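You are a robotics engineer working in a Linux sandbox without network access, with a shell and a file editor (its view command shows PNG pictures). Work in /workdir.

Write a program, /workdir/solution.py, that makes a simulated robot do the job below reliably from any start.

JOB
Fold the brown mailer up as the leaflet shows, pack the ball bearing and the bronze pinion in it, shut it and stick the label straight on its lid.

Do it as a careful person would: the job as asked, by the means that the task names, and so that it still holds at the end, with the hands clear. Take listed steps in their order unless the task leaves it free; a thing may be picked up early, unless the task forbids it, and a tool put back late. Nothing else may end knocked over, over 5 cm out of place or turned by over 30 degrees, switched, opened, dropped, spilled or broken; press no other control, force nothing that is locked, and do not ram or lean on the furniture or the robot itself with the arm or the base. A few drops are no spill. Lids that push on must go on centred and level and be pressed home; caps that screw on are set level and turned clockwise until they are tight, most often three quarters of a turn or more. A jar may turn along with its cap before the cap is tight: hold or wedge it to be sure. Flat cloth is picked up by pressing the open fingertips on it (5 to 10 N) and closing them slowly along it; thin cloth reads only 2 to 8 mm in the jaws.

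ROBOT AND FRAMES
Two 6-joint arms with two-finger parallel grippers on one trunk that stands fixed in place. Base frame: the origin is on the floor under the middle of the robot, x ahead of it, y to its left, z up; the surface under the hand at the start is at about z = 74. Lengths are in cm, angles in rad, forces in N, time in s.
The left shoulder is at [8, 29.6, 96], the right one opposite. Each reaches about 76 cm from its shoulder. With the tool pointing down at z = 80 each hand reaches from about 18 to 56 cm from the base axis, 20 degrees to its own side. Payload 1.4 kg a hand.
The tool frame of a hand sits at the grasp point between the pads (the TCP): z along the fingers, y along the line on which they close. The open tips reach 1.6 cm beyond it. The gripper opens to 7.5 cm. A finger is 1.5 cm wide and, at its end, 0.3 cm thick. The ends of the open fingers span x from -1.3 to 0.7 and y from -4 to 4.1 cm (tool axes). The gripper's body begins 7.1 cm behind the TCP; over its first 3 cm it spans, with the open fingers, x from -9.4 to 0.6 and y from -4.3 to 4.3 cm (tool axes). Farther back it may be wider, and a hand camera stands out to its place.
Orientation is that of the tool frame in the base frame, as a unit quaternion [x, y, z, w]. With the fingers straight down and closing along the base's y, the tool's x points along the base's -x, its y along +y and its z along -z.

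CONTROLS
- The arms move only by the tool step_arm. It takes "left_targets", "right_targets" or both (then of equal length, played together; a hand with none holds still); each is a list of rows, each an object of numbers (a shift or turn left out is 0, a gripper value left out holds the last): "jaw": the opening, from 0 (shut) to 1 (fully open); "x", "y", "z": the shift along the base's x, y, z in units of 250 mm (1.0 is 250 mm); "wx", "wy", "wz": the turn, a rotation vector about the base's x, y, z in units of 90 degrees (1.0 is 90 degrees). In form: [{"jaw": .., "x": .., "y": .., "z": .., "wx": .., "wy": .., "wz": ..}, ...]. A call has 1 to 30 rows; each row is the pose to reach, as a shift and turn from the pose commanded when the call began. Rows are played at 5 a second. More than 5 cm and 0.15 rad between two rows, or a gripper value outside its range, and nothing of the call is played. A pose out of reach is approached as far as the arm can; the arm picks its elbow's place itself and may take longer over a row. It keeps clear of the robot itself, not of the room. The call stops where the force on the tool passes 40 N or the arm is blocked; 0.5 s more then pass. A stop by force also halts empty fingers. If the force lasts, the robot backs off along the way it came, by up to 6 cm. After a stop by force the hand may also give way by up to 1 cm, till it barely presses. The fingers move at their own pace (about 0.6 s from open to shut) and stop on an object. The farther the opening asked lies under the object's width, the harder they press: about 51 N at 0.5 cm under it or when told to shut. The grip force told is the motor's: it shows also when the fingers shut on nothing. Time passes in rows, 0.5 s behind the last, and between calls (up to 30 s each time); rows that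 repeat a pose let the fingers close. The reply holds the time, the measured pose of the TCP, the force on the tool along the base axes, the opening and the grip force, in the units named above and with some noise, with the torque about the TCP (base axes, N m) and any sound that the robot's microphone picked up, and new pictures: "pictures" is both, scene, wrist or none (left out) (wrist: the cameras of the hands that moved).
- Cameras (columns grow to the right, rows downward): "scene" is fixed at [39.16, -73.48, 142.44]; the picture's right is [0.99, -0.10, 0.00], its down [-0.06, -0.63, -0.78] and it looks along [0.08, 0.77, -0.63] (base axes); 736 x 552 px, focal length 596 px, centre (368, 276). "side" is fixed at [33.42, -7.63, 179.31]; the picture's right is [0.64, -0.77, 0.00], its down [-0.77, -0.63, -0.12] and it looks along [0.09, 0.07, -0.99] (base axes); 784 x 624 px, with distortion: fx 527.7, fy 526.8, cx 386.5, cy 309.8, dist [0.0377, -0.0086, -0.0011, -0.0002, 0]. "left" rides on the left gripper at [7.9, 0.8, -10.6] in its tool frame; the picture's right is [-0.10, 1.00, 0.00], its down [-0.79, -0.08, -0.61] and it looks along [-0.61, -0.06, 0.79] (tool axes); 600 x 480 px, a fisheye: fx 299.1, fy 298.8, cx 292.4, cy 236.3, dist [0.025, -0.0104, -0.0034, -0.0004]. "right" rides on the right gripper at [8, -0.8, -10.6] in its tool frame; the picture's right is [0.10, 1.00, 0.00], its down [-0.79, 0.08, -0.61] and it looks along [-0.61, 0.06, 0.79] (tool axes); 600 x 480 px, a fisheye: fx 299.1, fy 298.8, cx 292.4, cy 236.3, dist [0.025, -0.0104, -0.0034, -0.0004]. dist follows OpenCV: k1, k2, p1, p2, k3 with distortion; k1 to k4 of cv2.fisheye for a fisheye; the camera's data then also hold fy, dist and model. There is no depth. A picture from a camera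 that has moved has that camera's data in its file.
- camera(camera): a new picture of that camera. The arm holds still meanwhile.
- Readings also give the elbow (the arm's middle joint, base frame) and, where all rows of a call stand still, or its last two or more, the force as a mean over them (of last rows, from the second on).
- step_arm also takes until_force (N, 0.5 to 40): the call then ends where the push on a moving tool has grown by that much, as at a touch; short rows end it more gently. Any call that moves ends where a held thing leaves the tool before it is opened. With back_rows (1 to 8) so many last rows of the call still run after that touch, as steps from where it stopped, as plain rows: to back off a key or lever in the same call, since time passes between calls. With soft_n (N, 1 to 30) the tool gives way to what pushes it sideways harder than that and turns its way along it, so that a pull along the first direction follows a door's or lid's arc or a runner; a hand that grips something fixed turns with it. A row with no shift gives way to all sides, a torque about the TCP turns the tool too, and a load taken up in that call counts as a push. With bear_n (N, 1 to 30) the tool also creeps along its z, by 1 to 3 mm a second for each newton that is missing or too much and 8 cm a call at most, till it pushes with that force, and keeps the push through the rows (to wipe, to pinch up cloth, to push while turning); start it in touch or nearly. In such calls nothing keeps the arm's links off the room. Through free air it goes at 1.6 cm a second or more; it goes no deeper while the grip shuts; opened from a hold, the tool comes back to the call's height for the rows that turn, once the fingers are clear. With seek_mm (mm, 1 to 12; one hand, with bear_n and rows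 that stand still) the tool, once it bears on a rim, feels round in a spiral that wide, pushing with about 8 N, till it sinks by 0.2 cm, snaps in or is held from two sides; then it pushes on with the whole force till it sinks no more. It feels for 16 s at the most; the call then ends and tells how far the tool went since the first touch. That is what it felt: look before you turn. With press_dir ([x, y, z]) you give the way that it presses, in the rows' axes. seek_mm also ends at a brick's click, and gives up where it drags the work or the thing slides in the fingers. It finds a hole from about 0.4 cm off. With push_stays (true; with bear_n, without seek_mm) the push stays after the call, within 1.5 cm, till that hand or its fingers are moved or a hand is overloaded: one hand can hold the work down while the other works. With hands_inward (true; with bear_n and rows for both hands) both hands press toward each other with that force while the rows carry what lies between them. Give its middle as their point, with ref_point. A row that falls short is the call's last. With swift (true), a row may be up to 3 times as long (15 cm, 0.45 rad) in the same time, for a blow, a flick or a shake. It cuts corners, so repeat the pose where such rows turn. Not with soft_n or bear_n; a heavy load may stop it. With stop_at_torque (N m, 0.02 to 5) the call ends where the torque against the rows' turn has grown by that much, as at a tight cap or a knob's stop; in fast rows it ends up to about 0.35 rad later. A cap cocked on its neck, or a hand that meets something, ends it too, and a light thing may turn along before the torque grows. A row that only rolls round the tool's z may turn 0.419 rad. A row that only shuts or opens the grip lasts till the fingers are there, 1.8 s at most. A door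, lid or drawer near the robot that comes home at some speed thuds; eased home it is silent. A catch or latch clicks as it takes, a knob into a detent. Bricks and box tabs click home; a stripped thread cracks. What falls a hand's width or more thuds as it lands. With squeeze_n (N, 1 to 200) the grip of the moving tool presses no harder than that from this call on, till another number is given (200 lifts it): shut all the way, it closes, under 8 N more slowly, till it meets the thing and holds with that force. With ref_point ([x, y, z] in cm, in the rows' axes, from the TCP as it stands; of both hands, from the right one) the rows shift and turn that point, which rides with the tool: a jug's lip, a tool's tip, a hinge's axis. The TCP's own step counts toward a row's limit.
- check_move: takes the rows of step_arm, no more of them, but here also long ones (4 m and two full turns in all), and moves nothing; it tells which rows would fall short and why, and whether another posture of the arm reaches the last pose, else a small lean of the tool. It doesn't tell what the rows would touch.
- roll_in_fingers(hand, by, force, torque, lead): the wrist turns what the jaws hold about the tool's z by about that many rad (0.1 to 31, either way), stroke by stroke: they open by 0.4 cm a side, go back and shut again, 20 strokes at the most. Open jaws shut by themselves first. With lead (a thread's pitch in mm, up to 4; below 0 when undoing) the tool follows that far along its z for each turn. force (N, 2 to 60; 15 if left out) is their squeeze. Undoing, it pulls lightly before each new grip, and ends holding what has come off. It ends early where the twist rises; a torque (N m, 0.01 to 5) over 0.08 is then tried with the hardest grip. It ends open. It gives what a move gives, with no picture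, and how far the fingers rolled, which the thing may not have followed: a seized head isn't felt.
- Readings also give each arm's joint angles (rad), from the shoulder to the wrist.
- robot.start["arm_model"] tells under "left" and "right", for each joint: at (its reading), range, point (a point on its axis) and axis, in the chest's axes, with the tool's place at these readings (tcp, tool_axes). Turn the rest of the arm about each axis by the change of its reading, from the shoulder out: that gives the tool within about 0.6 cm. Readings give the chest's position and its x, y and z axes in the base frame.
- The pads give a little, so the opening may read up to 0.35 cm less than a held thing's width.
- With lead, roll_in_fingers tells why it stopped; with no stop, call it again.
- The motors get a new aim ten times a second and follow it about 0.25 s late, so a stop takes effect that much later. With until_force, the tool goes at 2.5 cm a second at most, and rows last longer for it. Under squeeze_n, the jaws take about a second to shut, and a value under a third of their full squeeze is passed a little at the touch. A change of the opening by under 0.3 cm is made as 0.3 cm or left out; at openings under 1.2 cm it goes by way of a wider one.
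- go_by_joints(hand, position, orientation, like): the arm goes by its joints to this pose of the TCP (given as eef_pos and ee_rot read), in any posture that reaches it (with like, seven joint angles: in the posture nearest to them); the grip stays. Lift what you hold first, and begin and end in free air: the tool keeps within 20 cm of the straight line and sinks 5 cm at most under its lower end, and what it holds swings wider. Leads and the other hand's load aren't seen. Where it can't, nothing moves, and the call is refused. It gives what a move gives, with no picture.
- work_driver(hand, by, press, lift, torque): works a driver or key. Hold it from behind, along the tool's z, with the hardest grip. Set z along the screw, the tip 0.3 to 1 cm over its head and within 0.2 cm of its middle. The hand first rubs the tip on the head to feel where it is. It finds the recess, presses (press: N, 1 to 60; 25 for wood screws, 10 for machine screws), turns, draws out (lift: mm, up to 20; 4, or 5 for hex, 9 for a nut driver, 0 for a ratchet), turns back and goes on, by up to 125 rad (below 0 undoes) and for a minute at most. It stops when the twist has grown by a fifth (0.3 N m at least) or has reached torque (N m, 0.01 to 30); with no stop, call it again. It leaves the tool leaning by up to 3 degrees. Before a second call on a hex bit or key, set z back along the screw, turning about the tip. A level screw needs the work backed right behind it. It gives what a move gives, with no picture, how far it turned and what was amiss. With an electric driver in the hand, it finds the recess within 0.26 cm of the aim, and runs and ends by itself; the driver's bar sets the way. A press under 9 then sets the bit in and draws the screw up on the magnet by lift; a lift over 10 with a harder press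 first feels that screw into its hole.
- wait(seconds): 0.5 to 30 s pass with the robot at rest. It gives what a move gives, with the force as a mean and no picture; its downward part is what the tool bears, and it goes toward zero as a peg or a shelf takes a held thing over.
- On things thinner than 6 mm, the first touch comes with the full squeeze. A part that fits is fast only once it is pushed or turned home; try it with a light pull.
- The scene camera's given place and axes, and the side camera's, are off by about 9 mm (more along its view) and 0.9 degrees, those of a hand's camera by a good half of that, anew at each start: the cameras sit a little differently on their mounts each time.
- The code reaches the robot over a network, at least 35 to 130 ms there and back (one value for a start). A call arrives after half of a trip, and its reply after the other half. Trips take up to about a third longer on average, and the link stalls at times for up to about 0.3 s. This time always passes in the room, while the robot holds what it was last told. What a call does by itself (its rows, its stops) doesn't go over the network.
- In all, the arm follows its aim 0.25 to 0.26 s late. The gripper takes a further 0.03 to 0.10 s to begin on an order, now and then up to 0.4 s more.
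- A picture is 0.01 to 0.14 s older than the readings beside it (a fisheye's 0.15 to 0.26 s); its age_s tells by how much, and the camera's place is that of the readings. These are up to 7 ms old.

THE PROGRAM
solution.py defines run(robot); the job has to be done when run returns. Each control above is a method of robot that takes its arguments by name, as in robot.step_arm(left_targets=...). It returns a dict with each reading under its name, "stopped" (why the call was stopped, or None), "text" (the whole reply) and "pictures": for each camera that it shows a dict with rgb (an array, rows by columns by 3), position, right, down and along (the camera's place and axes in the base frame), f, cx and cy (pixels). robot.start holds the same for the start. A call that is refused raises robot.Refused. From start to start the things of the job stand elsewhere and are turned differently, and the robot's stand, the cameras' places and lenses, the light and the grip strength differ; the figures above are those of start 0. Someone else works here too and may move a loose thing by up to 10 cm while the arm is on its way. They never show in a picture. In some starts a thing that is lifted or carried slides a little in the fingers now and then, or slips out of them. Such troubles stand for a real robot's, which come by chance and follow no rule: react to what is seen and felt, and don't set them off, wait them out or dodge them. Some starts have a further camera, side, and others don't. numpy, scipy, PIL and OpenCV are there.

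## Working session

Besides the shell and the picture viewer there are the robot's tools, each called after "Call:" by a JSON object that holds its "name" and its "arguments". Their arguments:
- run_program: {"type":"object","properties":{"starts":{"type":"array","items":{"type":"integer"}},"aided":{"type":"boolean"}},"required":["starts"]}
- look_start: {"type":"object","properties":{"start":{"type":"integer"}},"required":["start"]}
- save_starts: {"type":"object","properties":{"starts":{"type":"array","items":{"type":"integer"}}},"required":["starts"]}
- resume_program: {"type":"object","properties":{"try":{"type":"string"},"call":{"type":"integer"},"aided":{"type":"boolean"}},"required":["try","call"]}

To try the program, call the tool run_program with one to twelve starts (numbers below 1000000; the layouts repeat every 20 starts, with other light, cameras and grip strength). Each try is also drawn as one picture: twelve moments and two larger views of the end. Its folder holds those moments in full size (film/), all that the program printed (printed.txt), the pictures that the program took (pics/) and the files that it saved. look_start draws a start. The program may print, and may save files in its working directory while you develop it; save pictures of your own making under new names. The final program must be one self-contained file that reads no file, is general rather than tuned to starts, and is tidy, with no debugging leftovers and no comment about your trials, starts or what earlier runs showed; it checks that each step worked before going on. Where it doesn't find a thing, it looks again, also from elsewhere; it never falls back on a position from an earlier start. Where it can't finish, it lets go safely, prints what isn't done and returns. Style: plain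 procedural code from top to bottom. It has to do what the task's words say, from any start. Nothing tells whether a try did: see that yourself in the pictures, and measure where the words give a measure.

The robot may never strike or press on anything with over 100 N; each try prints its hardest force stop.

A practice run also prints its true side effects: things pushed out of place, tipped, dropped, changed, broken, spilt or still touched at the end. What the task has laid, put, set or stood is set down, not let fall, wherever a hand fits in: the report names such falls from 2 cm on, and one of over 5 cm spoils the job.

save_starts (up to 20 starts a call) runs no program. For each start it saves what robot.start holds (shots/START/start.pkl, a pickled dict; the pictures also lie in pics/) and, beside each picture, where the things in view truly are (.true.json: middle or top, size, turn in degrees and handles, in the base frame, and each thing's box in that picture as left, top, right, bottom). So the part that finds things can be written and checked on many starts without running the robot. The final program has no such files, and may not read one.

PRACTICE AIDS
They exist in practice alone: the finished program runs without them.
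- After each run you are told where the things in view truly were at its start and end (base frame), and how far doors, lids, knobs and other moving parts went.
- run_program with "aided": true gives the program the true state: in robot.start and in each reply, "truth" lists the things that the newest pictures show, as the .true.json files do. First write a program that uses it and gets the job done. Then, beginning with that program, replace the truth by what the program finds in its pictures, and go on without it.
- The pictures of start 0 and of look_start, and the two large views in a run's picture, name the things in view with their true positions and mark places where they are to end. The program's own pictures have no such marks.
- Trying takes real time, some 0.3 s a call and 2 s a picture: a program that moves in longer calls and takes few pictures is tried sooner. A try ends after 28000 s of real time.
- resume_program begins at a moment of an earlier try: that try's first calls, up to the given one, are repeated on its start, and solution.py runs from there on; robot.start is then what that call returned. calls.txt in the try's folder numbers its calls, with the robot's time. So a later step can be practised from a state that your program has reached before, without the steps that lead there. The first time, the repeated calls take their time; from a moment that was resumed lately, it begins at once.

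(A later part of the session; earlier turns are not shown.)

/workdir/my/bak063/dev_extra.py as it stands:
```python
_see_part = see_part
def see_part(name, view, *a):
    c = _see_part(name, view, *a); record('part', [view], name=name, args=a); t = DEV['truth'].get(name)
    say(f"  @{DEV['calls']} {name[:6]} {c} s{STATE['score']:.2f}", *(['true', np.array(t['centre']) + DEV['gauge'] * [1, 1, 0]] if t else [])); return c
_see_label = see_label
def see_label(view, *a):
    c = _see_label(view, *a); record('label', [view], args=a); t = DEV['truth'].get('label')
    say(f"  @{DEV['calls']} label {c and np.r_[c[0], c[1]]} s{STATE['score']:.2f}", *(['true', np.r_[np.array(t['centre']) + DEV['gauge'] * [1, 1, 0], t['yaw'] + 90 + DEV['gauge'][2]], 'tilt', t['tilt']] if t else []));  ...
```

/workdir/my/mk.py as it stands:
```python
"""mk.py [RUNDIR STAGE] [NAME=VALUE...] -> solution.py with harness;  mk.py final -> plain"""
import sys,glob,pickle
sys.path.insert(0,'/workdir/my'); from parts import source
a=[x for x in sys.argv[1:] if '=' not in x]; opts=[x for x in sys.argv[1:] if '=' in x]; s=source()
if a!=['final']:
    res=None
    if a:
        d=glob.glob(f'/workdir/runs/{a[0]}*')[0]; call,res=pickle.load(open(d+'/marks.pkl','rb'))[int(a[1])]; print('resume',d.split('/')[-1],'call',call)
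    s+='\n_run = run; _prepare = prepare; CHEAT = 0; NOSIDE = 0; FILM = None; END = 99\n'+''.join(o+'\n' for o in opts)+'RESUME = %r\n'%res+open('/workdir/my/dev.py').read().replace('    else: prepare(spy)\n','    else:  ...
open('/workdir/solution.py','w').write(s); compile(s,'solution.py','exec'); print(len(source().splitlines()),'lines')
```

Call:
{"name": "run_program", "arguments": {"starts": [20317,21400,22503,23605,24708,25811,26914,27018]}}

```text
start 20317: the program ran to its end; ended at 653 s after 448 calls; force stops 0; side effects: none; picture: runs/083_start20317/film.png
truly, at the start (base frame, cm): brown mailer middle [43.4, 2.4, 74.1], turned -102.0 degrees; ball bearing middle [45.8, 34.9, 76.0], turned -87.0 degrees; brown mailer inside top [43.8, 2.3, 74.3], turned -102.0 degrees; bronze pinion middle [55.8, 35.4, 76.0], turned -87.0 degrees; label middle [48.4, -31.7, 81.5], turned -84.0 degrees; brown mailer right front ear middle [32.3, -7.1, 74.1], turned to -0.0 degrees (shut 90.0, open 0.0); brown mailer right wall top middle [40.1, -13.1, 74.1], turned to 0.0 degrees (shut 90.0, open 0.0); brown mailer right outer wall middle [40.8, -9.8, 74.1], turned to -0.0 degrees (shut 90.0, open 0.0); brown mailer right inner wall middle [39.4, -16.3, 74.1], turned to 0.0 degrees (shut 90.0, open 0.0); brown mailer front wall middle [34.7, 4.2, 74.1], turned to 0.0 degrees (shut 90.0, open 0.0); brown mailer right back ear middle [49.6, -10.8, 74.1], turned to 0.0 degrees (shut 90.0, open 0.0); brown mailer back wall middle [52.1, 0.5, 74.1], turned to -0.0 degrees (shut 90.0, open 0.0); brown mailer right lid wing middle [58.7, -11.6, 74.1], turned to 0.0 degrees (shut 90.0, open 0.0); brown mailer left front ear middle [37.2, 15.6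, 74.1], turned to -0.0 degrees (shut 90.0, open 0.0); label feeder middle [52.9, -31.2, 77.7], turned -84.0 degrees; brown mailer left outer wall middle [46.0, 14.5, 74.1], turned to -0.0 degrees (shut 90.0, open 0.0)
truly, at the end (base frame, cm): brown mailer middle [43.6, 1.6, 74.1], turned -77.0 degrees; brown mailer inside top [44.0, 1.7, 74.3], turned -77.0 degrees; label middle [43.5, -0.6, 80.2], turned -77.0 degrees; brown mailer right wall top middle [45.5, -7.2, 80.3], turned to 90.1 degrees (shut 90.0, open 0.0); brown mailer right front ear middle [42.3, -7.9, 77.1], turned to 89.5 degrees (shut 90.0, open 0.0); brown mailer right outer wall middle [45.6, -7.5, 77.2], turned to 89.6 degrees (shut 90.0, open 0.0); brown mailer right lid wing middle [45.4, -6.3, 77.8], turned to 92.0 degrees (shut 90.0, open 0.0); brown mailer right inner wall middle [45.5, -6.8, 77.2], turned to 89.2 degrees (shut 90.0, open 0.0); label feeder middle [52.9, -31.2, 77.7], turned -84.0 degrees; brown mailer lid middle [43.6, 1.6, 80.0], turned to 91.1 degrees (shut 90.0, open 0.0); brown mailer front wall middle [37.8, 0.3, 77.2], turned to 89.2 degrees (shut 90.0, open 0.0); brown mailer tuck flap middle [38.1, 0.4, 77.1], turned to 88.5 degrees (shut 90.0, open 0.0); brown mailer left wall top middle [41.6, 10.4, 80.2], turned to 93.5 degrees (shut 90.0, open 0.0); parts board middle [50.9, 35.2, 74.6], turned -87.0 degrees; brown mailer left outer wall middle [41.5, 10.7, 77.2], turned to 89.6 degrees (shut 90.0, open 0.0); brown mailer back wall middle [49.3, 2.9, 77.2], turned to 91.2 degrees (shut 90.0, open 0.0)
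truly, parts that move: brown mailer right front ear turns from 90 (shut) to 0 (open) degrees: -0 at the start, -78.5 to 165.5 on the way, 89.5 at the end; brown mailer right wall top turns from 90 (shut) to 0 (open) degrees: 0 at the start, -0.2 to 99.4 on the way, 90.1 at the end; brown mailer right outer wall turns from 90 (shut) to 0 (open) degrees: -0 at the start, -0.5 to 90.4 on the way, 89.6 at the end; brown mailer right inner wall turns from 90 (shut) to 0 (open) degrees: 0 at the start, 0 to 106.4 on the way, 89.2 at the end; brown mailer front wall turns from 90 (shut) to 0 (open) degrees: 0 at the start, 0 to 161.3 on the way, 89.2 at the end; brown mailer right back ear turns from 90 (shut) to 0 (open) degrees: 0 at the start, -32.1 to 168.4 on the way, 89.5 at the end; brown mailer back wall turns from 90 (shut) to 0 (open) degrees: -0 at the start, -0 to 150.7 on the way, 91.2 at the end; brown mailer right lid wing turns from 90 (shut) to 0 (open) degrees: 0 at the start, -0.3 to 172 on the way, 92 at the end

start 21400: the program ran to its end; ended at 652 s after 448 calls; force stops 0; side effects: none; picture: runs/083_start21400/film.png
truly, at the start (base frame, cm): brown mailer middle [42.1, 3.9, 74.1], turned -119.0 degrees; ball bearing middle [45.0, 33.3, 76.0], turned -90.0 degrees; brown mailer inside top [42.4, 3.7, 74.3], turned -119.0 degrees; bronze pinion middle [55.0, 33.3, 76.0], turned -90.0 degrees; label middle [47.6, -33.5, 81.5], turned -54.0 degrees; brown mailer right front ear middle [28.7, -2.0, 74.1], turned to -0.0 degrees (shut 90.0, open 0.0); brown mailer right wall top middle [34.5, -9.9, 74.1], turned to 0.0 degrees (shut 90.0, open 0.0); brown mailer right inner wall middle [32.8, -12.8, 74.1], turned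 to 0.0 degrees (shut 90.0, open 0.0); brown mailer right outer wall middle [36.1, -7.0, 74.1], turned to -0.0 degrees (shut 90.0, open 0.0); brown mailer front wall middle [34.3, 8.2, 74.1], turned to 0.0 degrees (shut 90.0, open 0.0); brown mailer right back ear middle [44.2, -10.5, 74.1], turned to 0.0 degrees (shut 90.0, open 0.0); brown mailer back wall middle [49.9, -0.4, 74.1], turned to -0.0 degrees (shut 90.0, open 0.0); brown mailer right lid wing middle [52.7, -13.9, 74.1], turned to 0.0 degrees (shut 90.0, open 0.0); brown mailer left front ear middle [40.0, 18.3, 74.1], turned to -0.0 degrees (shut 90.0, open 0.0); parts board middle [50.0, 33.3, 74.6], turned -90.0 degrees; brown mailer left outer wall middle [48.1, 14.8, 74.1], turned to -0.0 degrees (shut 90.0, open 0.0)
truly, at the end (base frame, cm): brown mailer middle [42.8, 1.7, 74.1], turned -75.0 degrees; brown mailer inside top [43.2, 1.8, 74.3], turned -75.0 degrees; label middle [43.1, -0.9, 80.2], turned -76.0 degrees; brown mailer right wall top middle [45.1, -7.0, 80.3], turned to 90.2 degrees (shut 90.0, open 0.0); brown mailer right front ear middle [41.9, -7.8, 77.1], turned to 89.5 degrees (shut 90.0, open 0.0); brown mailer right outer wall middle [45.2, -7.3, 77.2], turned to 89.5 degrees (shut 90.0, open 0.0); brown mailer right lid wing middle [44.9, -6.1, 77.8], turned to 91.8 degrees (shut 90.0, open 0.0); brown mailer right inner wall middle [45.0, -6.6, 77.2], turned to 89.2 degrees (shut 90.0, open 0.0); label feeder middle [51.2, -30.9, 77.7], turned -54.0 degrees; brown mailer lid middle [42.9, 1.8, 80.0], turned to 91.1 degrees (shut 90.0, open 0.0); brown mailer front wall middle [37.1, 0.3, 77.2], turned to 89.2 degrees (shut 90.0, open 0.0); brown mailer tuck flap middle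 [37.4, 0.3, 77.1], turned to 88.5 degrees (shut 90.0, open 0.0); brown mailer left wall top middle [40.6, 10.5, 80.2], turned to 93.0 degrees (shut 90.0, open 0.0); parts board middle [50.0, 33.3, 74.6], turned -90.0 degrees; brown mailer left outer wall middle [40.5, 10.8, 77.2], turned to 89.6 degrees (shut 90.0, open 0.0); brown mailer back wall middle [48.5, 3.2, 77.2], turned to 91.2 degrees (shut 90.0, open 0.0)
truly, parts that move: brown mailer right front ear turns from 90 (shut) to 0 (open) degrees: -0 at the start, -76.7 to 162.4 on the way, 89.5 at the end; brown mailer right wall top turns from 90 (shut) to 0 (open) degrees: 0 at the start, -0.2 to 98.2 on the way, 90.2 at the end; brown mailer right inner wall turns from 90 (shut) to 0 (open) degrees: 0 at the start, 0 to 106.2 on the way, 89.2 at the end; brown mailer right outer wall turns from 90 (shut) to 0 (open) degrees: -0 at the start, -0.3 to 90.4 on the way, 89.5 at the end; brown mailer front wall turns from 90 (shut) to 0 (open) degrees: 0 at the start, 0 to 160.9 on the way, 89.2 at the end; brown mailer right back ear turns from 90 (shut) to 0 (open) degrees: 0 at the start, -33.6 to 164.8 on the way, 89.5 at the end; brown mailer back wall turns from 90 (shut) to 0 (open) degrees: -0 at the start, -0 to 151.1 on the way, 91.2 at the end; brown mailer right lid wing turns from 90 (shut) to 0 (open) degrees: 0 at the start, 0 to 172 on the way, 91.8 at the end

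start 22503: the program ran to its end; ended at 642 s after 435 calls; force stops 0; side effects: none; picture: runs/083_start22503/film.png
truly, at the start (base frame, cm): brown mailer middle [43.8, 1.8, 74.1], turned -108.0 degrees; ball bearing middle [46.0, 36.0, 76.0], turned -94.0 degrees; brown mailer inside top [44.2, 1.7, 74.3], turned -108.0 degrees; bronze pinion middle [56.0, 35.4, 76.0], turned -94.0 degrees; label middle [49.0, -29.0, 81.5], turned -105.0 degrees; brown mailer right front ear middle [31.9, -6.5, 74.1], turned to -0.0 degrees (shut 90.0, open 0.0); brown mailer right outer wall middle [40.0, -10.0, 74.1], turned to -0.0 degrees (shut 90.0, open 0.0); brown mailer front wall middle [35.3, 4.5, 74.1], turned to 0.0 degrees (shut 90.0, open 0.0); brown mailer right wall top middle [39.0, -13.2, 74.1], turned to 0.0 degrees (shut 90.0, open 0.0); brown mailer right inner wall middle [38.0, -16.4, 74.1], turned to 0.0 degrees (shut 90.0, open 0.0); brown mailer right back ear middle [48.6, -12.0, 74.1], turned to 0.0 degrees (shut 90.0, open 0.0); brown mailer left front ear middle [39.0, 15.6, 74.1], turned to -0.0 degrees (shut 90.0, open 0.0); brown mailer back wall middle [52.4, -0.9, 74.1], turned to -0.0 degrees (shut 90.0, open 0.0); brown mailer left outer wall middle [47.6, 13.6, 74.1], turned to -0.0 degrees (shut 90.0, open 0.0); parts board middle [51.0, 35.7, 74.6], turned -94.0 degrees; brown mailer right lid wing middle [57.6, -13.6, 74.1], turned to 0.0 degrees (shut 90.0, open 0.0)
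truly, at the end (base frame, cm): label middle [40.4, 1.2, 80.2], turned -89.0 degrees; brown mailer right wall top middle [41.0, -5.5, 80.3], turned to 89.8 degrees (shut 90.0, open 0.0); brown mailer right outer wall middle [41.0, -5.8, 77.2], turned to 89.5 degrees (shut 90.0, open 0.0); brown mailer right lid wing middle [41.0, -4.6, 77.8], turned to 92.2 degrees (shut 90.0, open 0.0); brown mailer right inner wall middle [41.0, -5.1, 77.3], turned to 89.5 degrees (shut 90.0, open 0.0); brown mailer left wall top middle [40.8, 12.6, 80.2], turned to 93.7 degrees (shut 90.0, open 0.0); brown mailer lid middle [40.9, 3.5, 80.0], turned to 91.1 degrees (shut 90.0, open 0.0); brown mailer front wall middle [34.9, 3.5, 77.2], turned to 89.2 degrees (shut 90.0, open 0.0); brown mailer tuck flap middle [35.2, 3.5, 77.1], turned to 88.5 degrees (shut 90.0, open 0.0); brown mailer left outer wall middle [40.7, 12.9, 77.2], turned to 89.6 degrees (shut 90.0, open 0.0); brown mailer left inner wall middle [40.8, 12.2, 77.2], turned to 85.7 degrees (shut 90.0, open 0.0); brown mailer left lid wing middle [40.8, 11.6, 77.8], turned to 92.6 degrees (shut 90.0, open 0.0); parts board middle [51.0, 35.7, 74.6], turned -94.0 degrees; brown mailer back wall middle [46.7, 3.6, 77.2], turned to 91.2 degrees (shut 90.0, open 0.0); label feeder middle [53.3, -30.2, 77.7], turned -105.0 degrees
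truly, parts that move: brown mailer right front ear turns from 90 (shut) to 0 (open) degrees: -0 at the start, -77.5 to 161.5 on the way, 89.5 at the end; brown mailer right outer wall turns from 90 (shut) to 0 (open) degrees: -0 at the start, -0.1 to 90.3 on the way, 89.5 at the end; brown mailer front wall turns from 90 (shut) to 0 (open) degrees: 0 at the start, 0 to 161.1 on the way, 89.2 at the end; brown mailer right wall top turns from 90 (shut) to 0 (open) degrees: 0 at the start, -0.2 to 99.2 on the way, 89.8 at the end; brown mailer right inner wall turns from 90 (shut) to 0 (open) degrees: 0 at the start, 0 to 107.8 on the way, 89.5 at the end; brown mailer right back ear turns from 90 (shut) to 0 (open) degrees: 0 at the start, -30.8 to 165.5 on the way, 89.5 at the end; brown mailer left front ear turns from 90 (shut) to 0 (open) degrees: -0 at the start, -77.5 to 163.8 on the way, 89.5 at the end; brown mailer back wall turns from 90 (shut) to 0 (open) degrees: -0 at the start, -0 to 150.3 on the way, 91.2 at the end

start 23605: the program ran to its end; ended at 622 s after 427 calls; force stops 0; side effects: none; picture: runs/083_start23605/film.png
truly, at the start (base frame, cm): brown mailer middle [42.1, 0.1, 74.1], turned -71.0 degrees; ball bearing middle [45.1, 34.5, 76.0], turned -90.0 degrees; brown mailer inside top [42.5, 0.2, 74.3], turned -71.0 degrees; bronze pinion middle [55.1, 34.4, 76.0], turned -90.0 degrees; label middle [48.8, -28.5, 81.5], turned -112.0 degrees; brown mailer left inner wall middle [35.9, 18.1, 74.1], turned to 0.0 degrees (shut 90.0, open 0.0); brown mailer left wall top middle [37.0, 15.0, 74.1], turned to 0.0 degrees (shut 90.0, open 0.0); brown mailer front wall middle [33.7, -2.8, 74.1], turned to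 0.0 degrees (shut 90.0, open 0.0); brown mailer left outer wall middle [38.1, 11.8, 74.1], turned to -0.0 degrees (shut 90.0, open 0.0); brown mailer right front ear middle [37.6, -13.8, 74.1], turned to -0.0 degrees (shut 90.0, open 0.0); brown mailer left front ear middle [30.0, 8.2, 74.1], turned to -0.0 degrees (shut 90.0, open 0.0); brown mailer left back ear middle [46.7, 13.9, 74.1], turned to 0.0 degrees (shut 90.0, open 0.0); brown mailer right outer wall middle [46.2, -11.7, 74.1], turned to -0.0 degrees (shut 90.0, open 0.0); brown mailer right wall top middle [47.3, -14.9, 74.1], turned to 0.0 degrees (shut 90.0, open 0.0); brown mailer right inner wall middle [48.4, -18.0, 74.1], turned to 0.0 degrees (shut 90.0, open 0.0); brown mailer left lid wing middle [55.6, 15.7, 74.1], turned to 0.0 degrees (shut 90.0, open 0.0)
truly, at the end (base frame, cm): label middle [40.6, 0.8, 80.2], turned -89.0 degrees; brown mailer right wall top middle [41.1, -5.7, 80.3], turned to 89.9 degrees (shut 90.0, open 0.0); brown mailer right outer wall middle [41.1, -6.1, 77.2], turned to 89.5 degrees (shut 90.0, open 0.0); brown mailer right lid wing middle [41.1, -4.8, 77.8], turned to 92.0 degrees (shut 90.0, open 0.0); brown mailer right inner wall middle [41.1, -5.4, 77.3], turned to 89.5 degrees (shut 90.0, open 0.0); brown mailer left wall top middle [40.8, 12.3, 80.2], turned to 93.6 degrees (shut 90.0, open 0.0); brown mailer lid middle [41.0, 3.3, 80.0], turned to 91.1 degrees (shut 90.0, open 0.0); brown mailer front wall middle [35.0, 3.2, 77.2], turned to 89.2 degrees (shut 90.0, open 0.0); brown mailer tuck flap middle [35.3, 3.2, 77.1], turned to 88.5 degrees (shut 90.0, open 0.0); brown mailer left outer wall middle [40.8, 12.6, 77.2], turned to 89.6 degrees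 (shut 90.0, open 0.0); brown mailer left lid wing middle [40.8, 11.4, 77.8], turned to 91.4 degrees (shut 90.0, open 0.0); brown mailer left inner wall middle [40.8, 11.9, 77.2], turned to 85.7 degrees (shut 90.0, open 0.0); parts board middle [50.1, 34.4, 74.6], turned -90.0 degrees; label feeder middle [53.0, -30.2, 77.7], turned -113.0 degrees; brown mailer back wall middle [46.8, 3.4, 77.2], turned to 91.2 degrees (shut 90.0, open 0.0)
truly, parts that move: brown mailer left inner wall turns from 90 (shut) to 0 (open) degrees: 0 at the start, 0 to 108.3 on the way, 85.7 at the end; brown mailer left wall top turns from 90 (shut) to 0 (open) degrees: 0 at the start, 0 to 97.9 on the way, 93.6 at the end; brown mailer front wall turns from 90 (shut) to 0 (open) degrees: 0 at the start, 0 to 161.5 on the way, 89.2 at the end; brown mailer left outer wall turns from 90 (shut) to 0 (open) degrees: -0 at the start, -0 to 90.4 on the way, 89.6 at the end; brown mailer right front ear turns from 90 (shut) to 0 (open) degrees: -0 at the start, -78.9 to 161.9 on the way, 89.5 at the end; brown mailer left front ear turns from 90 (shut) to 0 (open) degrees: -0 at the start, -78.9 to 163.3 on the way, 89.5 at the end; brown mailer left back ear turns from 90 (shut) to 0 (open) degrees: 0 at the start, -34 to 171.6 on the way, 89.5 at the end; brown mailer right outer wall turns from 90 (shut) to 0 (open) degrees: -0 at the start, -0.1 to 90.4 on the way, 89.5 at the end

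start 24708: the program ran to its end; ended at 630 s after 443 calls; force stops 0; side effects: none; picture: runs/083_start24708/film.png
truly, at the start (base frame, cm): brown mailer middle [45.0, 4.8, 74.1], turned -107.0 degrees; ball bearing middle [44.1, 35.1, 76.0], turned -90.0 degrees; brown mailer inside top [45.4, 4.7, 74.3], turned -107.0 degrees; bronze pinion middle [54.1, 35.1, 76.0], turned -90.0 degrees; label middle [47.1, -28.9, 81.5], turned -99.0 degrees; brown mailer right front ear middle [33.2, -3.7, 74.1], turned to -0.0 degrees (shut 90.0, open 0.0); brown mailer left front ear middle [39.9, 18.5, 74.1], turned to -0.0 degrees (shut 90.0, open 0.0); brown mailer right wall top middle [40.4, -10.3, 74.1], turned to 0.0 degrees (shut 90.0, open 0.0); brown mailer right outer wall middle [41.4, -7.0, 74.1], turned to -0.0 degrees (shut 90.0, open 0.0); brown mailer right inner wall middle [39.4, -13.5, 74.1], turned to 0.0 degrees (shut 90.0, open 0.0); brown mailer front wall middle [36.4, 7.4, 74.1], turned to 0.0 degrees (shut 90.0, open 0.0); brown mailer left wall top middle [49.6, 19.9, 74.1], turned to 0.0 degrees (shut 90.0, open 0.0); brown mailer left inner wall middle [50.6, 23.1, 74.1], turned to 0.0 degrees (shut 90.0, open 0.0); parts board middle [49.1, 35.1, 74.6], turned -90.0 degrees; brown mailer left outer wall middle [48.6, 16.7, 74.1], turned to -0.0 degrees (shut 90.0, open 0.0); brown mailer right back ear middle [50.0, -8.9, 74.1], turned to 0.0 degrees (shut 90.0, open 0.0)
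truly, at the end (base frame, cm): label middle [40.7, 1.5, 80.2], turned -90.0 degrees; brown mailer right wall top middle [41.2, -5.0, 80.2], turned to 90.8 degrees (shut 90.0, open 0.0); brown mailer right outer wall middle [41.2, -5.3, 77.2], turned to 89.6 degrees (shut 90.0, open 0.0); brown mailer right lid wing middle [41.2, -4.1, 77.8], turned to 91.6 degrees (shut 90.0, open 0.0); brown mailer right inner wall middle [41.2, -4.6, 77.2], turned to 88.6 degrees (shut 90.0, open 0.0); brown mailer left wall top middle [41.1, 13.1, 80.2], turned to 93.0 degrees (shut 90.0, open 0.0); brown mailer lid middle [41.2, 4.0, 80.0], turned to 91.1 degrees (shut 90.0, open 0.0); brown mailer front wall middle [35.2, 4.0, 77.2], turned to 89.2 degrees (shut 90.0, open 0.0); brown mailer tuck flap middle [35.5, 4.0, 77.1], turned to 88.5 degrees (shut 90.0, open 0.0); brown mailer left outer wall middle [41.1, 13.4, 77.2], turned to 89.6 degrees (shut 90.0, open 0.0); label feeder middle [51.6, -29.6, 77.7], turned -99.0 degrees; parts board middle [49.1, 35.1, 74.6], turned -90.0 degrees; brown mailer left inner wall middle [41.1, 12.7, 77.2], turned to 86.3 degrees (shut 90.0, open 0.0); brown mailer left lid wing middle [41.1, 12.1, 77.8], turned to 93.7 degrees (shut 90.0, open 0.0); brown mailer back wall middle [47.0, 4.1, 77.2], turned to 91.2 degrees (shut 90.0, open 0.0)
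truly, parts that move: brown mailer right front ear turns from 90 (shut) to 0 (open) degrees: -0 at the start, -77.7 to 162.4 on the way, 89.5 at the end; brown mailer left front ear turns from 90 (shut) to 0 (open) degrees: -0 at the start, -77.7 to 162.8 on the way, 89.5 at the end; brown mailer right wall top turns from 90 (shut) to 0 (open) degrees: 0 at the start, -0.2 to 99 on the way, 90.8 at the end; brown mailer right outer wall turns from 90 (shut) to 0 (open) degrees: -0 at the start, -0.3 to 90.4 on the way, 89.6 at the end; brown mailer right inner wall turns from 90 (shut) to 0 (open) degrees: 0 at the start, 0 to 105.2 on the way, 88.6 at the end; brown mailer front wall turns from 90 (shut) to 0 (open) degrees: 0 at the start, 0 to 161.1 on the way, 89.2 at the end; brown mailer left wall top turns from 90 (shut) to 0 (open) degrees: 0 at the start, 0 to 97.5 on the way, 93 at the end; brown mailer left inner wall turns from 90 (shut) to 0 (open) degrees: 0 at the start, 0 to 108.5 on the way, 86.3 at the end

start 25811: the program ran to its end; ended at 634 s after 438 calls; force stops 0; side effects: none; picture: runs/083_start25811/film.png
truly, at the start (base frame, cm): brown mailer middle [45.1, 0.6, 74.1], turned -75.0 degrees; ball bearing middle [45.1, 33.3, 76.0], turned -85.0 degrees; brown mailer inside top [45.5, 0.7, 74.3], turned -75.0 degrees; bronze pinion middle [55.0, 34.1, 76.0], turned -85.0 degrees; label middle [46.7, -30.0, 81.5], turned -78.0 degrees; brown mailer right front ear middle [39.6, -12.9, 74.1], turned to -0.0 degrees (shut 90.0, open 0.0); brown mailer front wall middle [36.5, -1.7, 74.1], turned to 0.0 degrees (shut 90.0, open 0.0); brown mailer right outer wall middle [48.4, -11.4, 74.1], turned to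 -0.0 degrees (shut 90.0, open 0.0); brown mailer right wall top middle [49.2, -14.7, 74.1], turned to 0.0 degrees (shut 90.0, open 0.0); brown mailer right inner wall middle [50.1, -17.9, 74.1], turned to 0.0 degrees (shut 90.0, open 0.0); brown mailer left front ear middle [33.6, 9.5, 74.1], turned to -0.0 degrees (shut 90.0, open 0.0); label feeder middle [51.1, -29.1, 77.7], turned -78.0 degrees; brown mailer right back ear middle [56.7, -8.3, 74.1], turned to 0.0 degrees (shut 90.0, open 0.0); brown mailer left outer wall middle [41.9, 12.6, 74.1], turned to -0.0 degrees (shut 90.0, open 0.0); brown mailer back wall middle [53.8, 2.9, 74.1], turned to -0.0 degrees (shut 90.0, open 0.0); brown mailer left wall top middle [41.0, 15.8, 74.1], turned to 0.0 degrees (shut 90.0, open 0.0)
truly, at the end (base frame, cm): brown mailer middle [41.8, 0.8, 74.1], turned -76.0 degrees; brown mailer inside top [42.2, 0.9, 74.3], turned -76.0 degrees; label middle [41.9, -1.4, 80.2], turned -76.0 degrees; brown mailer right wall top middle [44.1, -7.9, 80.3], turned to 90.2 degrees (shut 90.0, open 0.0); brown mailer right front ear middle [40.9, -8.7, 77.1], turned to 89.5 degrees (shut 90.0, open 0.0); brown mailer right outer wall middle [44.2, -8.2, 77.2], turned to 89.6 degrees (shut 90.0, open 0.0); brown mailer right lid wing middle [43.9, -7.0, 77.8], turned to 93.2 degrees (shut 90.0, open 0.0); brown mailer right inner wall middle [44.0, -7.5, 77.2], turned to 89.2 degrees (shut 90.0, open 0.0); label feeder middle [51.1, -29.1, 77.7], turned -78.0 degrees; brown mailer lid middle [41.9, 0.8, 80.0], turned to 91.1 degrees (shut 90.0, open 0.0); brown mailer front wall middle [36.1, -0.7, 77.2], turned to 89.2 degrees (shut 90.0, open 0.0); brown mailer tuck flap middle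 [36.4, -0.6, 77.1], turned to 88.5 degrees (shut 90.0, open 0.0); brown mailer left wall top middle [39.6, 9.6, 80.2], turned to 92.6 degrees (shut 90.0, open 0.0); parts board middle [50.1, 33.7, 74.6], turned -85.0 degrees; brown mailer back wall middle [47.5, 2.3, 77.2], turned to 91.2 degrees (shut 90.0, open 0.0); brown mailer left outer wall middle [39.5, 9.9, 77.2], turned to 89.6 degrees (shut 90.0, open 0.0)
truly, parts that move: brown mailer right front ear turns from 90 (shut) to 0 (open) degrees: -0 at the start, -77 to 163.4 on the way, 89.5 at the end; brown mailer front wall turns from 90 (shut) to 0 (open) degrees: 0 at the start, 0 to 161 on the way, 89.2 at the end; brown mailer right outer wall turns from 90 (shut) to 0 (open) degrees: -0 at the start, -0.2 to 90.4 on the way, 89.6 at the end; brown mailer right wall top turns from 90 (shut) to 0 (open) degrees: 0 at the start, -0.2 to 99.4 on the way, 90.2 at the end; brown mailer right inner wall turns from 90 (shut) to 0 (open) degrees: 0 at the start, 0 to 105.9 on the way, 89.2 at the end; brown mailer left front ear turns from 90 (shut) to 0 (open) degrees: -0 at the start, -77 to 161.7 on the way, 89.5 at the end; brown mailer right back ear turns from 90 (shut) to 0 (open) degrees: 0 at the start, -31.8 to 169.9 on the way, 89.5 at the end; brown mailer left outer wall turns from 90 (shut) to 0 (open) degrees: -0 at the start, -0 to 90.4 on the way, 89.6 at the end

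start 26914: the program ran to its end; ended at 424 s after 272 calls; force stops 0; side effects: none; picture: runs/083_start26914/film.png
truly, at the start (base frame, cm): brown mailer middle [43.2, 3.0, 74.1], turned -76.0 degrees; ball bearing middle [45.0, 35.2, 76.0], turned -87.0 degrees; brown mailer inside top [43.6, 3.1, 74.3], turned -76.0 degrees; bronze pinion middle [55.0, 35.7, 76.0], turned -87.0 degrees; label middle [50.5, -33.2, 81.5], turned -68.0 degrees; brown mailer right front ear middle [37.4, -10.4, 74.1], turned to -0.0 degrees (shut 90.0, open 0.0); brown mailer front wall middle [34.6, 0.9, 74.1], turned to 0.0 degrees (shut 90.0, open 0.0); brown mailer right outer wall middle [46.2, -9.1, 74.1], turned to -0.0 degrees (shut 90.0, open 0.0); brown mailer right wall top middle [47.0, -12.4, 74.1], turned to 0.0 degrees (shut 90.0, open 0.0); brown mailer right inner wall middle [47.7, -15.6, 74.1], turned to 0.0 degrees (shut 90.0, open 0.0); brown mailer left front ear middle [31.9, 12.2, 74.1], turned to -0.0 degrees (shut 90.0, open 0.0); brown mailer right back ear middle [54.5, -6.2, 74.1], turned to 0.0 degrees (shut 90.0, open 0.0); brown mailer back wall middle [51.9, 5.1, 74.1], turned to -0.0 degrees (shut 90.0, open 0.0); brown mailer left outer wall middle [40.3, 15.0, 74.1], turned to -0.0 degrees (shut 90.0, open 0.0); brown mailer left wall top middle [39.5, 18.3, 74.1], turned to 0.0 degrees (shut 90.0, open 0.0); label feeder middle [54.7, -31.5, 77.7], turned -68.0 degrees
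truly, at the end (base frame, cm): brown mailer middle [38.9, 3.0, 74.1], turned -93.0 degrees; ball bearing middle [45.0, 35.2, 76.0], turned -87.0 degrees; brown mailer inside top [39.3, 3.0, 74.3], turned -93.0 degrees; bronze pinion middle [55.0, 35.7, 76.0], turned -87.0 degrees; label middle [50.5, -33.2, 81.5], turned -68.0 degrees; brown mailer left lid wing middle [46.7, 13.1, 86.0], turned to 0.0 degrees (shut 90.0, open 0.0); brown mailer left wall top middle [39.4, 12.1, 80.3], turned to 79.8 degrees (shut 90.0, open 0.0); brown mailer right lid wing middle [45.6, -7.8, 86.0], turned to 0.1 degrees (shut 90.0, open 0.0); brown mailer right inner wall middle [37.9, -16.0, 74.2], turned to 0.2 degrees (shut 90.0, open 0.0); brown mailer left front ear middle [36.0, 12.2, 77.2], turned to 89.5 degrees (shut 90.0, open 0.0); brown mailer left outer wall middle [39.4, 12.4, 77.2], turned to 89.6 degrees (shut 90.0, open 0.0); brown mailer left inner wall middle [39.4, 11.7, 77.4], turned to 99.4 degrees (shut 90.0, open 0.0); brown mailer right wall top middle [38.1, -12.7, 74.2], turned to -0.1 degrees (shut 90.0, open 0.0); parts board middle [50.0, 35.5, 74.6], turned -87.0 degrees; brown mailer left back ear middle [43.0, 11.9, 77.3], turned to 89.5 degrees (shut 90.0, open 0.0); label feeder middle [54.7, -31.5, 77.7], turned -68.0 degrees
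truly, parts that move: brown mailer right front ear turns from 90 (shut) to 0 (open) degrees: -0 at the start, -78.2 to 163.5 on the way, 86.6 at the end; brown mailer front wall turns from 90 (shut) to 0 (open) degrees: 0 at the start, 0 to 161.3 on the way, 86.5 at the end; brown mailer right outer wall turns from 90 (shut) to 0 (open) degrees: -0 at the start, -0.1 to 2.3 on the way, 0.2 at the end; brown mailer right wall top turns from 90 (shut) to 0 (open) degrees: 0 at the start, -0.2 to 0.1 on the way, -0.1 at the end; brown mailer right inner wall turns from 90 (shut) to 0 (open) degrees: 0 at the start, 0 to 0.3 on the way, 0.2 at the end; brown mailer left front ear turns from 90 (shut) to 0 (open) degrees: -0 at the start, -78.2 to 165.8 on the way, 89.5 at the end; brown mailer right back ear turns from 90 (shut) to 0 (open) degrees: 0 at the start, -25.2 to 166.6 on the way, 86.2 at the end; brown mailer back wall turns from 90 (shut) to 0 (open) degrees: -0 at the start, -0 to 148.2 on the way, 83.5 at the end
Could not fold the left wall: the tabs do not click.
Not done: fold the left wall, raise the right wall, fold the right wall, pack the ball bearing, pack the bronze pinion, crease the wings, fold the wings, fold the tuck flap, shut the lid, peel the label, stick the label on

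start 27018: the program ran to its end; ended at 662 s after 462 calls; force stops 0; side effects: none; picture: runs/083_start27018/film.png
truly, at the start (base frame, cm): brown mailer middle [43.3, 1.1, 74.1], turned -100.0 degrees; ball bearing middle [45.6, 35.0, 76.0], turned -89.0 degrees; brown mailer inside top [43.7, 1.0, 74.3], turned -100.0 degrees; bronze pinion middle [55.6, 35.1, 76.0], turned -89.0 degrees; label middle [45.2, -34.4, 81.5], turned -72.0 degrees; brown mailer right front ear middle [32.6, -8.8, 74.1], turned to -0.0 degrees (shut 90.0, open 0.0); brown mailer front wall middle [34.5, 2.6, 74.1], turned to 0.0 degrees (shut 90.0, open 0.0); brown mailer right outer wall middle [41.2, -11.1, 74.1], turned to -0.0 degrees (shut 90.0, open 0.0); brown mailer right wall top middle [40.6, -14.4, 74.1], turned to 0.0 degrees (shut 90.0, open 0.0); brown mailer right inner wall middle [40.0, -17.7, 74.1], turned to 0.0 degrees (shut 90.0, open 0.0); parts board middle [50.6, 35.0, 74.6], turned -89.0 degrees; brown mailer right back ear middle [50.0, -11.8, 74.1], turned to 0.0 degrees (shut 90.0, open 0.0); brown mailer left front ear middle [36.6, 14.1, 74.1], turned to -0.0 degrees (shut 90.0, open 0.0); brown mailer back wall middle [52.1, -0.4, 74.1], turned to -0.0 degrees (shut 90.0, open 0.0); brown mailer left outer wall middle [45.4, 13.3, 74.1], turned to -0.0 degrees (shut 90.0, open 0.0); label feeder middle [49.5, -33.0, 77.7], turned -72.0 degrees
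truly, at the end (base frame, cm): brown mailer middle [43.0, 0.4, 74.1], turned -79.0 degrees; brown mailer inside top [43.4, 0.4, 74.3], turned -79.0 degrees; label middle [43.1, -2.0, 80.2], turned -79.0 degrees; brown mailer right wall top middle [44.7, -8.5, 80.3], turned to 89.6 degrees (shut 90.0, open 0.0); brown mailer right front ear middle [41.4, -9.1, 77.1], turned to 89.5 degrees (shut 90.0, open 0.0); brown mailer right outer wall middle [44.8, -8.8, 77.2], turned to 89.5 degrees (shut 90.0, open 0.0); brown mailer right lid wing middle [44.6, -7.6, 77.8], turned to 91.6 degrees (shut 90.0, open 0.0); brown mailer right inner wall middle [44.6, -8.1, 77.3], turned to 89.8 degrees (shut 90.0, open 0.0); label feeder middle [49.5, -33.0, 77.7], turned -72.0 degrees; brown mailer lid middle [43.0, 0.4, 80.0], turned to 91.1 degrees (shut 90.0, open 0.0); brown mailer front wall middle [37.1, -0.8, 77.2], turned to 89.2 degrees (shut 90.0, open 0.0); brown mailer tuck flap middle [37.4, -0.7, 77.1], turned to 88.5 degrees (shut 90.0, open 0.0); brown mailer left wall top middle [41.2, 9.2, 80.3], turned to 86.5 degrees (shut 90.0, open 0.0); parts board middle [50.7, 34.9, 74.6], turned -89.0 degrees; brown mailer left outer wall middle [41.2, 9.5, 77.2], turned to 89.6 degrees (shut 90.0, open 0.0); brown mailer left inner wall middle [41.3, 8.8, 77.3], turned to 92.8 degrees (shut 90.0, open 0.0)
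truly, parts that move: brown mailer right front ear turns from 90 (shut) to 0 (open) degrees: -0 at the start, -77.4 to 162 on the way, 89.5 at the end; brown mailer front wall turns from 90 (shut) to 0 (open) degrees: 0 at the start, 0 to 161 on the way, 89.2 at the end; brown mailer right outer wall turns from 90 (shut) to 0 (open) degrees: -0 at the start, -0.1 to 90.4 on the way, 89.5 at the end; brown mailer right wall top turns from 90 (shut) to 0 (open) degrees: 0 at the start, -0.2 to 99.2 on the way, 89.6 at the end; brown mailer right inner wall turns from 90 (shut) to 0 (open) degrees: 0 at the start, 0 to 106.4 on the way, 89.8 at the end; brown mailer right back ear turns from 90 (shut) to 0 (open) degrees: 0 at the start, -27.6 to 166.8 on the way, 89.5 at the end; brown mailer left front ear turns from 90 (shut) to 0 (open) degrees: -0 at the start, -77.4 to 162 on the way, 89.5 at the end; brown mailer back wall turns from 90 (shut) to 0 (open) degrees: -0 at the start, -0 to 149 on the way, 91.2 at the end
```

```bash
cd /workdir/my
python3 mk.py 'FILM=(7,7)' END=8; for d in ../runs/082_* ../runs/079_* ../runs/077_*; do echo $d $(awk '/^==/{s=$2} (s==7||s==9)&&/^[0-9]/{n[s]++; if(/click/) {sub(/.*F\[/,"F["); gsub(/ [lr]tip.*/,""); gsub(/stopped:.*heard/,""); print s":"n[s]" "$0}}' $d/full.txt | tr -s ' ' | tr '\n' '|'); done | cut -c9-220
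```

```text
1403 lines
082_start1021 7:7 F[-2 0 10] w0.95 g2 heard: click, click|9:6 F[0 1 1] w0.94 g3 heard: click, click|
082_start10214 7:6 F[0 0 4] w1.45 g1 heard: click, click|9:6 F[ 0 -1 1] w0.94 g4 heard: click, click|
082_start11235 7:19 F[-2 1 25] w1.48 g0 heard: click, click|9:6 F[ 1 -1 2] w1.3 g0 : click, click|
082_start12257
082_start13279 7:7 F[-1 0 11] w0.96 g3 heard: click, click|9:5 F[1 0 2] w1.45 g1 heard: click, click|
082_start36 7:7 F[-1 0 9] w0.93 g3 heard: click, click|9:5 F[2 1 1] w1.44 g0 heard: click, click|
082_start8172 7:11 F[-2 1 23] w1.45 g0 heard: click, click|9:6 F[0 0 1] w0.96 g3 heard: click, click|
082_start9193 7:7 F[-1 0 9] w0.94 g4 heard: click, click|9:7 F[0 1 6] w0.94 g3 heard: click, click|
079_start1021
079_start2042 7:8 F[-1 0 8] w0.96 g4 heard: click, click|9:9 F[ 0 0 12] w0.94 g3 heard: click, click|
079_start27 7:8 F[ 0 0 10] w0.95 g3 heard: click, click|9:7 F[-1 0 1] w0.95 g3 heard: click, click|
079_start3066 7:12 F[-2 1 22] w1.46 g0 heard: click, click|9:8 F[1 1 0] w0.89 g30 heard: click, click|
079_start4088 7:16 F[-4 1 16] w0.94 g6 heard: click, click|9:7 F[1 1 1] w0.94 g3 heard: click, click|
079_start5109 7:8 F[-2 1 10] w0.95 g2 heard: click, click|9:7 F[1 0 1] w0.95 g3 heard: click, click|
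079_start6130 7:8 F[-2 0 11] w0.95 g3 heard: click, click|9:7 F[1 0 1] w0.95 g4 heard: click, click|
079_start7151 7:8 F[-2 2 10] w0.94 g3 heard: click, click|9:6 F[0 2 2] w1.44 g1 heard: click, click|
077_start0 7:7 F[0 2 1] w1.03 g10 heard: click, click|9:7 F[-1 -3 0] w1.02 g2 : click, click|
077_start18 7:10 F[ 1 0 12] w0.92 g9 heard: click, click|9:7 F[ 0 -2 2] w0.95 g3 heard: click, click|
077_start24 7:8 F[-1 -1 9] w0.94 g3 heard: click, click|9:6 F[1 1 1] w1.44 g0 heard: click, click|
077_start25 7:8 F[-2 1 10] w0.95 g2 heard: click, click|9:7 F[ 0 -1 1] w0.95 g2 heard: click, click|
077_start27 7:10 F[-1 0 19] w0.95 g4 heard: click, click|9:7 F[ 1 -1 2] w0.95 g3 heard: click, click|
077_start3 7:8 F[-1 0 10] w0.95 g3 heard: click, click|9:7 F[0 0 1] w0.95 g3 heard: click, click|
077_start33 7:13 F[ 0 0 19] w1.42 g0 heard: click, click|9:8 F[-2 -1 7] w0.96 g3 heard: click, click|
077_start36 7:9 F[-1 -1 14] w0.96 g5 heard: click, click|9:6 F[-1 -1 1] w1.44 g0 heard: click, click|
```

Call:
{"name": "run_program", "arguments": {"starts": [26914], "aided": true}}

```text
start 26914: the program ran to its end; ended at 391 s after 253 calls; force stops 0; side effects: none; picture: runs/084_start26914/film.png
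truly, at the start (base frame, cm): brown mailer middle [43.2, 3.0, 74.1], turned -76.0 degrees; ball bearing middle [45.0, 35.2, 76.0], turned -87.0 degrees; brown mailer inside top [43.6, 3.1, 74.3], turned -76.0 degrees; bronze pinion middle [55.0, 35.7, 76.0], turned -87.0 degrees; label middle [50.5, -33.2, 81.5], turned -68.0 degrees; brown mailer right front ear middle [37.4, -10.4, 74.1], turned to -0.0 degrees (shut 90.0, open 0.0); brown mailer front wall middle [34.6, 0.9, 74.1], turned to 0.0 degrees (shut 90.0, open 0.0); brown mailer right outer wall middle [46.2, -9.1, 74.1], turned to -0.0 degrees (shut 90.0, open 0.0); brown mailer right wall top middle [47.0, -12.4, 74.1], turned to 0.0 degrees (shut 90.0, open 0.0); brown mailer right inner wall middle [47.7, -15.6, 74.1], turned to 0.0 degrees (shut 90.0, open 0.0); brown mailer left front ear middle [31.9, 12.2, 74.1], turned to -0.0 degrees (shut 90.0, open 0.0); brown mailer right back ear middle [54.5, -6.2, 74.1], turned to 0.0 degrees (shut 90.0, open 0.0); brown mailer back wall middle [51.9, 5.1, 74.1], turned to -0.0 degrees (shut 90.0, open 0.0); brown mailer left outer wall middle [40.3, 15.0, 74.1], turned to -0.0 degrees (shut 90.0, open 0.0); brown mailer left wall top middle [39.5, 18.3, 74.1], turned to 0.0 degrees (shut 90.0, open 0.0); label feeder middle [54.7, -31.5, 77.7], turned -68.0 degrees
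truly, at the end (base frame, cm): brown mailer middle [38.1, 3.1, 74.1], turned -92.0 degrees; ball bearing middle [45.0, 35.2, 76.0], turned -87.0 degrees; brown mailer inside top [38.5, 3.1, 74.3], turned -92.0 degrees; bronze pinion middle [55.0, 35.7, 76.0], turned -87.0 degrees; label middle [50.5, -33.2, 81.5], turned -68.0 degrees; brown mailer left wall top middle [38.5, 12.1, 80.3], turned to 86.2 degrees (shut 90.0, open 0.0); brown mailer right lid wing middle [44.0, -7.6, 86.1], turned to 0.1 degrees (shut 90.0, open 0.0); brown mailer left lid wing middle [44.9, 13.3, 86.1], turned to 0.0 degrees (shut 90.0, open 0.0); brown mailer left front ear middle [35.1, 12.2, 77.2], turned to 89.5 degrees (shut 90.0, open 0.0); brown mailer right front ear middle [34.3, -5.9, 77.2], turned to 86.4 degrees (shut 90.0, open 0.0); brown mailer left outer wall middle [38.5, 12.4, 77.2], turned to 89.5 degrees (shut 90.0, open 0.0); brown mailer left inner wall middle [38.4, 11.7, 77.3], turned to 93.1 degrees (shut 90.0, open 0.0); brown mailer right wall top middle [37.4, -12.7, 74.2], turned to -0.2 degrees (shut 90.0, open 0.0); brown mailer left back ear middle [41.9, 12.0, 77.2], turned to 89.5 degrees (shut 90.0, open 0.0); brown mailer right back ear middle [41.1, -6.2, 77.2], turned to 85.9 degrees (shut 90.0, open 0.0); brown mailer right inner wall middle [37.3, -16.0, 74.2], turned to 0.2 degrees (shut 90.0, open 0.0)
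truly, parts that move: brown mailer right front ear turns from 90 (shut) to 0 (open) degrees: -0 at the start, -77.9 to 163.1 on the way, 86.4 at the end; brown mailer front wall turns from 90 (shut) to 0 (open) degrees: 0 at the start, 0 to 161.2 on the way, 87.6 at the end; brown mailer right outer wall turns from 90 (shut) to 0 (open) degrees: -0 at the start, -0.1 to 2.3 on the way, 0.3 at the end; brown mailer right wall top turns from 90 (shut) to 0 (open) degrees: 0 at the start, -0.2 to 0.1 on the way, -0.2 at the end; brown mailer right inner wall turns from 90 (shut) to 0 (open) degrees: 0 at the start, 0 to 0.2 on the way, 0.2 at the end; brown mailer left front ear turns from 90 (shut) to 0 (open) degrees: -0 at the start, -77.9 to 161.6 on the way, 89.5 at the end; brown mailer right back ear turns from 90 (shut) to 0 (open) degrees: 0 at the start, -25.5 to 166.5 on the way, 85.9 at the end; brown mailer back wall turns from 90 (shut) to 0 (open) degrees: -0 at the start, -0 to 148.4 on the way, 84.2 at the end
```

```bash
cd /workdir/my; cat > st7.sh <<'E'
#!/bin/sh
for d in /workdir/runs/$1; do echo "## $d" | sed 's/.*runs.//'; awk -v a=$2 '/^==/{s=$2} s==a' $d/full.txt | grep -v '^sf' | sed 's/ moved [^]]*\]//; s/stopped: stopped in row [0-9]* ([a-z]* hand)://; s/; the commanded.*one//; s/  */ /g; s/\[ /[/g; s/ \]/]/g' | cut -c1-175; done
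E
sh st7.sh '084_*' 7; sh st7.sh '082_start11235' 7;  sh st7.sh '082_start36' 7
```

```text
084_start26914
== 7 fold the left wall @ 226
227 l F[-2 2 3] w2.93 g2 ltip[-0.3 7.9 2.6] z[23.6 -10 -50.9] [37. 2.6 2.7] t1 lfe=89 low=89 lwt=89 liw=63 lbe=89
228 l F[-2 1 4] w3.17 g0 ltip[-0.9 8 0.1] z[23 -4.7 -52] [36.9 3.4 1.7] t0 rfe=91 rbe=91 liw=72
229 l F[-1 3 1] w0.84 g58 ltip[-1 8.8 0.4] z[23.5 -0.1 -52] [37.2 3.6 0.7] t0 low=90 lwt=71 liw=109
 @233 box [37.1 3.4 1.1] n458 ERR [-0.1 -0.2 0.4] [37.2 3.6 0.7] t0 | lwt:75/71 liw:105/109
234 l F[3 -2 -1] w1.44 g0 ltip[-2.1 8.7 0.8] z[23.8 0.6 -51.8] [37.3 3.7 -0.3] t0 rfe=89 rbe=89 lwt=69
235 l F[0 0 2] w1.44 g0 ltip[2.9 8.7 1.7] z[43.2 1.7 -37.1] [37.5 3.9 -1.3] t0 rfe=87 rbe=88 liw=106
236 l F[0 0 2] w0.96 g3 ltip[2.8 8.8 1.8] z[43.3 1.8 -37.1] [37.5 3.8 -1.3] t0 liw=110
237 l F[0 1 8] w0.96 g4 ltip[2.8 8.9 1.5] z[43.1 1.8 -37.2] [37.5 3.8 -1.3] t0 lwt=76 liw=104
238 l F[-1 0 13] w0.96 g4 heard: click, click ltip[2.7 8.9 1.4] z[43.1 1.9 -37.3] [37.5 3.8 -1.3] t0 lwt=80 liw=100
239 l F[0 -1 17] w0.96 g4 ltip[2.6 8.9 1.3] z[42.9 1.7 -37.4] [37.5 3.8 -1.3] t0 
240 l F[-1 0 22] w0.96 g4 ltip[2.3 9 1] z[42.6 1.7 -37.8] [37.5 3.8 -1.3] t0 lwt=83 liw=98
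241 l F[0 -1 20] w1.44 g0 ltip[2.4 8.7 1] z[42.8 1.7 -37.6] [37.5 3.9 -1.3] t0 lwt=86 liw=93
242 l F[1 1 -2] w1.46 g0 ltip[2.6 8.9 1.6] z[43 2.4 -37.4] [37.5 3.9 -1.3] t0 
243 l F[1 -1 -1] w1.87 g0 ltip[2.8 8.8 2.4] z[43.4 2.1 -36.9] [37.5 3.9 -1.3] t0 
 @247 box [37.5 3.8 -1.4] n368 ERR [-0. -0.1 -0.2] [37.5 3.9 -1.3] t0 | liw:89/93
248 l F[-2 1 1] w2.16 g0 r F[0 0 0] w2.21 g0 ltip[-0.9 9 2.6] z[24.1 -0.1 -51.7] rtip[0.5 -9.1 1.2] z[30.2 -0.1 -48.3] [37.6 3.9 -1.3] t0 rbe=86
249 l F[3 -2 1] w2.16 g0 r F[2 2 1] w2.21 g0 ltip[-3.3 15.9 12.9] z[24.2 -0.3 -51.6] rtip[-3 -16.2 13.1] z[24.3 0.1 -51.6] [37.6 3.9 -1.3] t0 
 @253 box [37.6 3.8 -1.4] n594 ERR [-0. -0.1 -0.2] [37.6 3.9 -1.3] t0 | liw:89/93
END [37.6 3.9 -1.3] t0 
082_start11235
== 7 fold the left wall @ 207
208 l F[-2 4 3] w2.84 g1
209 l F[-2 1 6] w3.17 g0
210 l F[-1 2 2] w0.86 g54
 @213 box [38.5 3.1 1.1] n301 ERR [-0.1 0.1 -0.2] [38.6 3. 1.3] t0 liw=110 lwt=71 rfe=92 lfe=90 rbe=92 | lwt:75/71 liw:105/110
214 l F[2 -1 -1] w1.44 g0
215 l F[-1 0 3] w1.44 g0
216 l F[0 0 3] w0.86 g52 the held thing left the tool
217 l F[0 -1 3] w0.86 g52 r F[-1 -1 1] w0.22 g54
218 l F[-2 1 12] w0.86 g52
219 l F[0 1 18] w0.86 g52
220 l F[0 2 23] w0.86 g52
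221 l F[0 1 25] w0.86 g52
222 l F[-2 1 26] w1.48 g1
223 l F[2 -1 -1] w1.44 g0
224 l F[1 -1 0] w0.86 g31
225 l F[-3 2 14] w0.86 g30
226 l F[-2 1 18] w0.86 g31
227 l F[-1 2 25] w0.86 g30
228 l F[-2 2 28] w0.86 g31
229 l F[-2 1 25] w1.48 g0 heard: click, click
230 l F[0 0 -1] w1.48 g0
231 l F[0 0 -2] w1.87 g0
 @234 box [38.4 3.3 1.4] n276 ERR [-0.1 0.1 0.1] [38.5 3.2 1.3] t0 liw=90 lwt=90 | 
235 l F[-2 2 1] w2.16 g0 r F[0 1 0] w2.23 g0
236 l F[2 -2 -1] w2.16 g0 r F[2 2 1] w2.23 g0
 @239 box [38.5 3.3 1.5] n425 ERR [0.1 -0. 0.2] [38.5 3.3 1.3] t0 rfe=88 rbe=88 | 
082_start36
== 7 fold the left wall @ 226
227 l F[-1 0 3] w2.91 g1
228 l F[-1 1 5] w3.12 g2
229 l F[1 1 1] w0.84 g60
 @233 box [37.2 3.1 1.] n395 ERR [-0.1 -0. -0.1] [37.3 3.1 1.2] t0 liw=110 lwt=70 rfe=91 rbe=91 | lwt:75/70 liw:105/110
234 l F[2 -1 -1] w1.44 g0
235 l F[0 0 2] w1.44 g0
236 l F[0 0 2] w0.93 g4
237 l F[-1 0 9] w0.93 g3 heard: click, click
238 l F[-1 1 15] w0.93 g4
239 l F[-2 0 18] w0.93 g3
240 l F[-1 0 21] w0.96 g3
241 l F[0 0 22] w1.44 g0
242 l F[1 0 -2] w1.44 g0
243 l F[0 -1 -3] w1.86 g0
 @247 box [37.1 3.4 1.3] n358 ERR [-0. -0. 0.1] [37.1 3.4 1.2] t0 liw=88 lwt=91 | 
248 l F[-2 2 0] w2.16 g0 r F[1 2 -2] w2.22 g0
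249 l F[3 -2 0] w2.16 g0 r F[2 2 0] w2.22 g0
 @253 box [37.1 3.6 1.5] n563 ERR [0. 0. 0.3] [37.1 3.5 1.2] t0 rfe=86 rbe=85 | 
```

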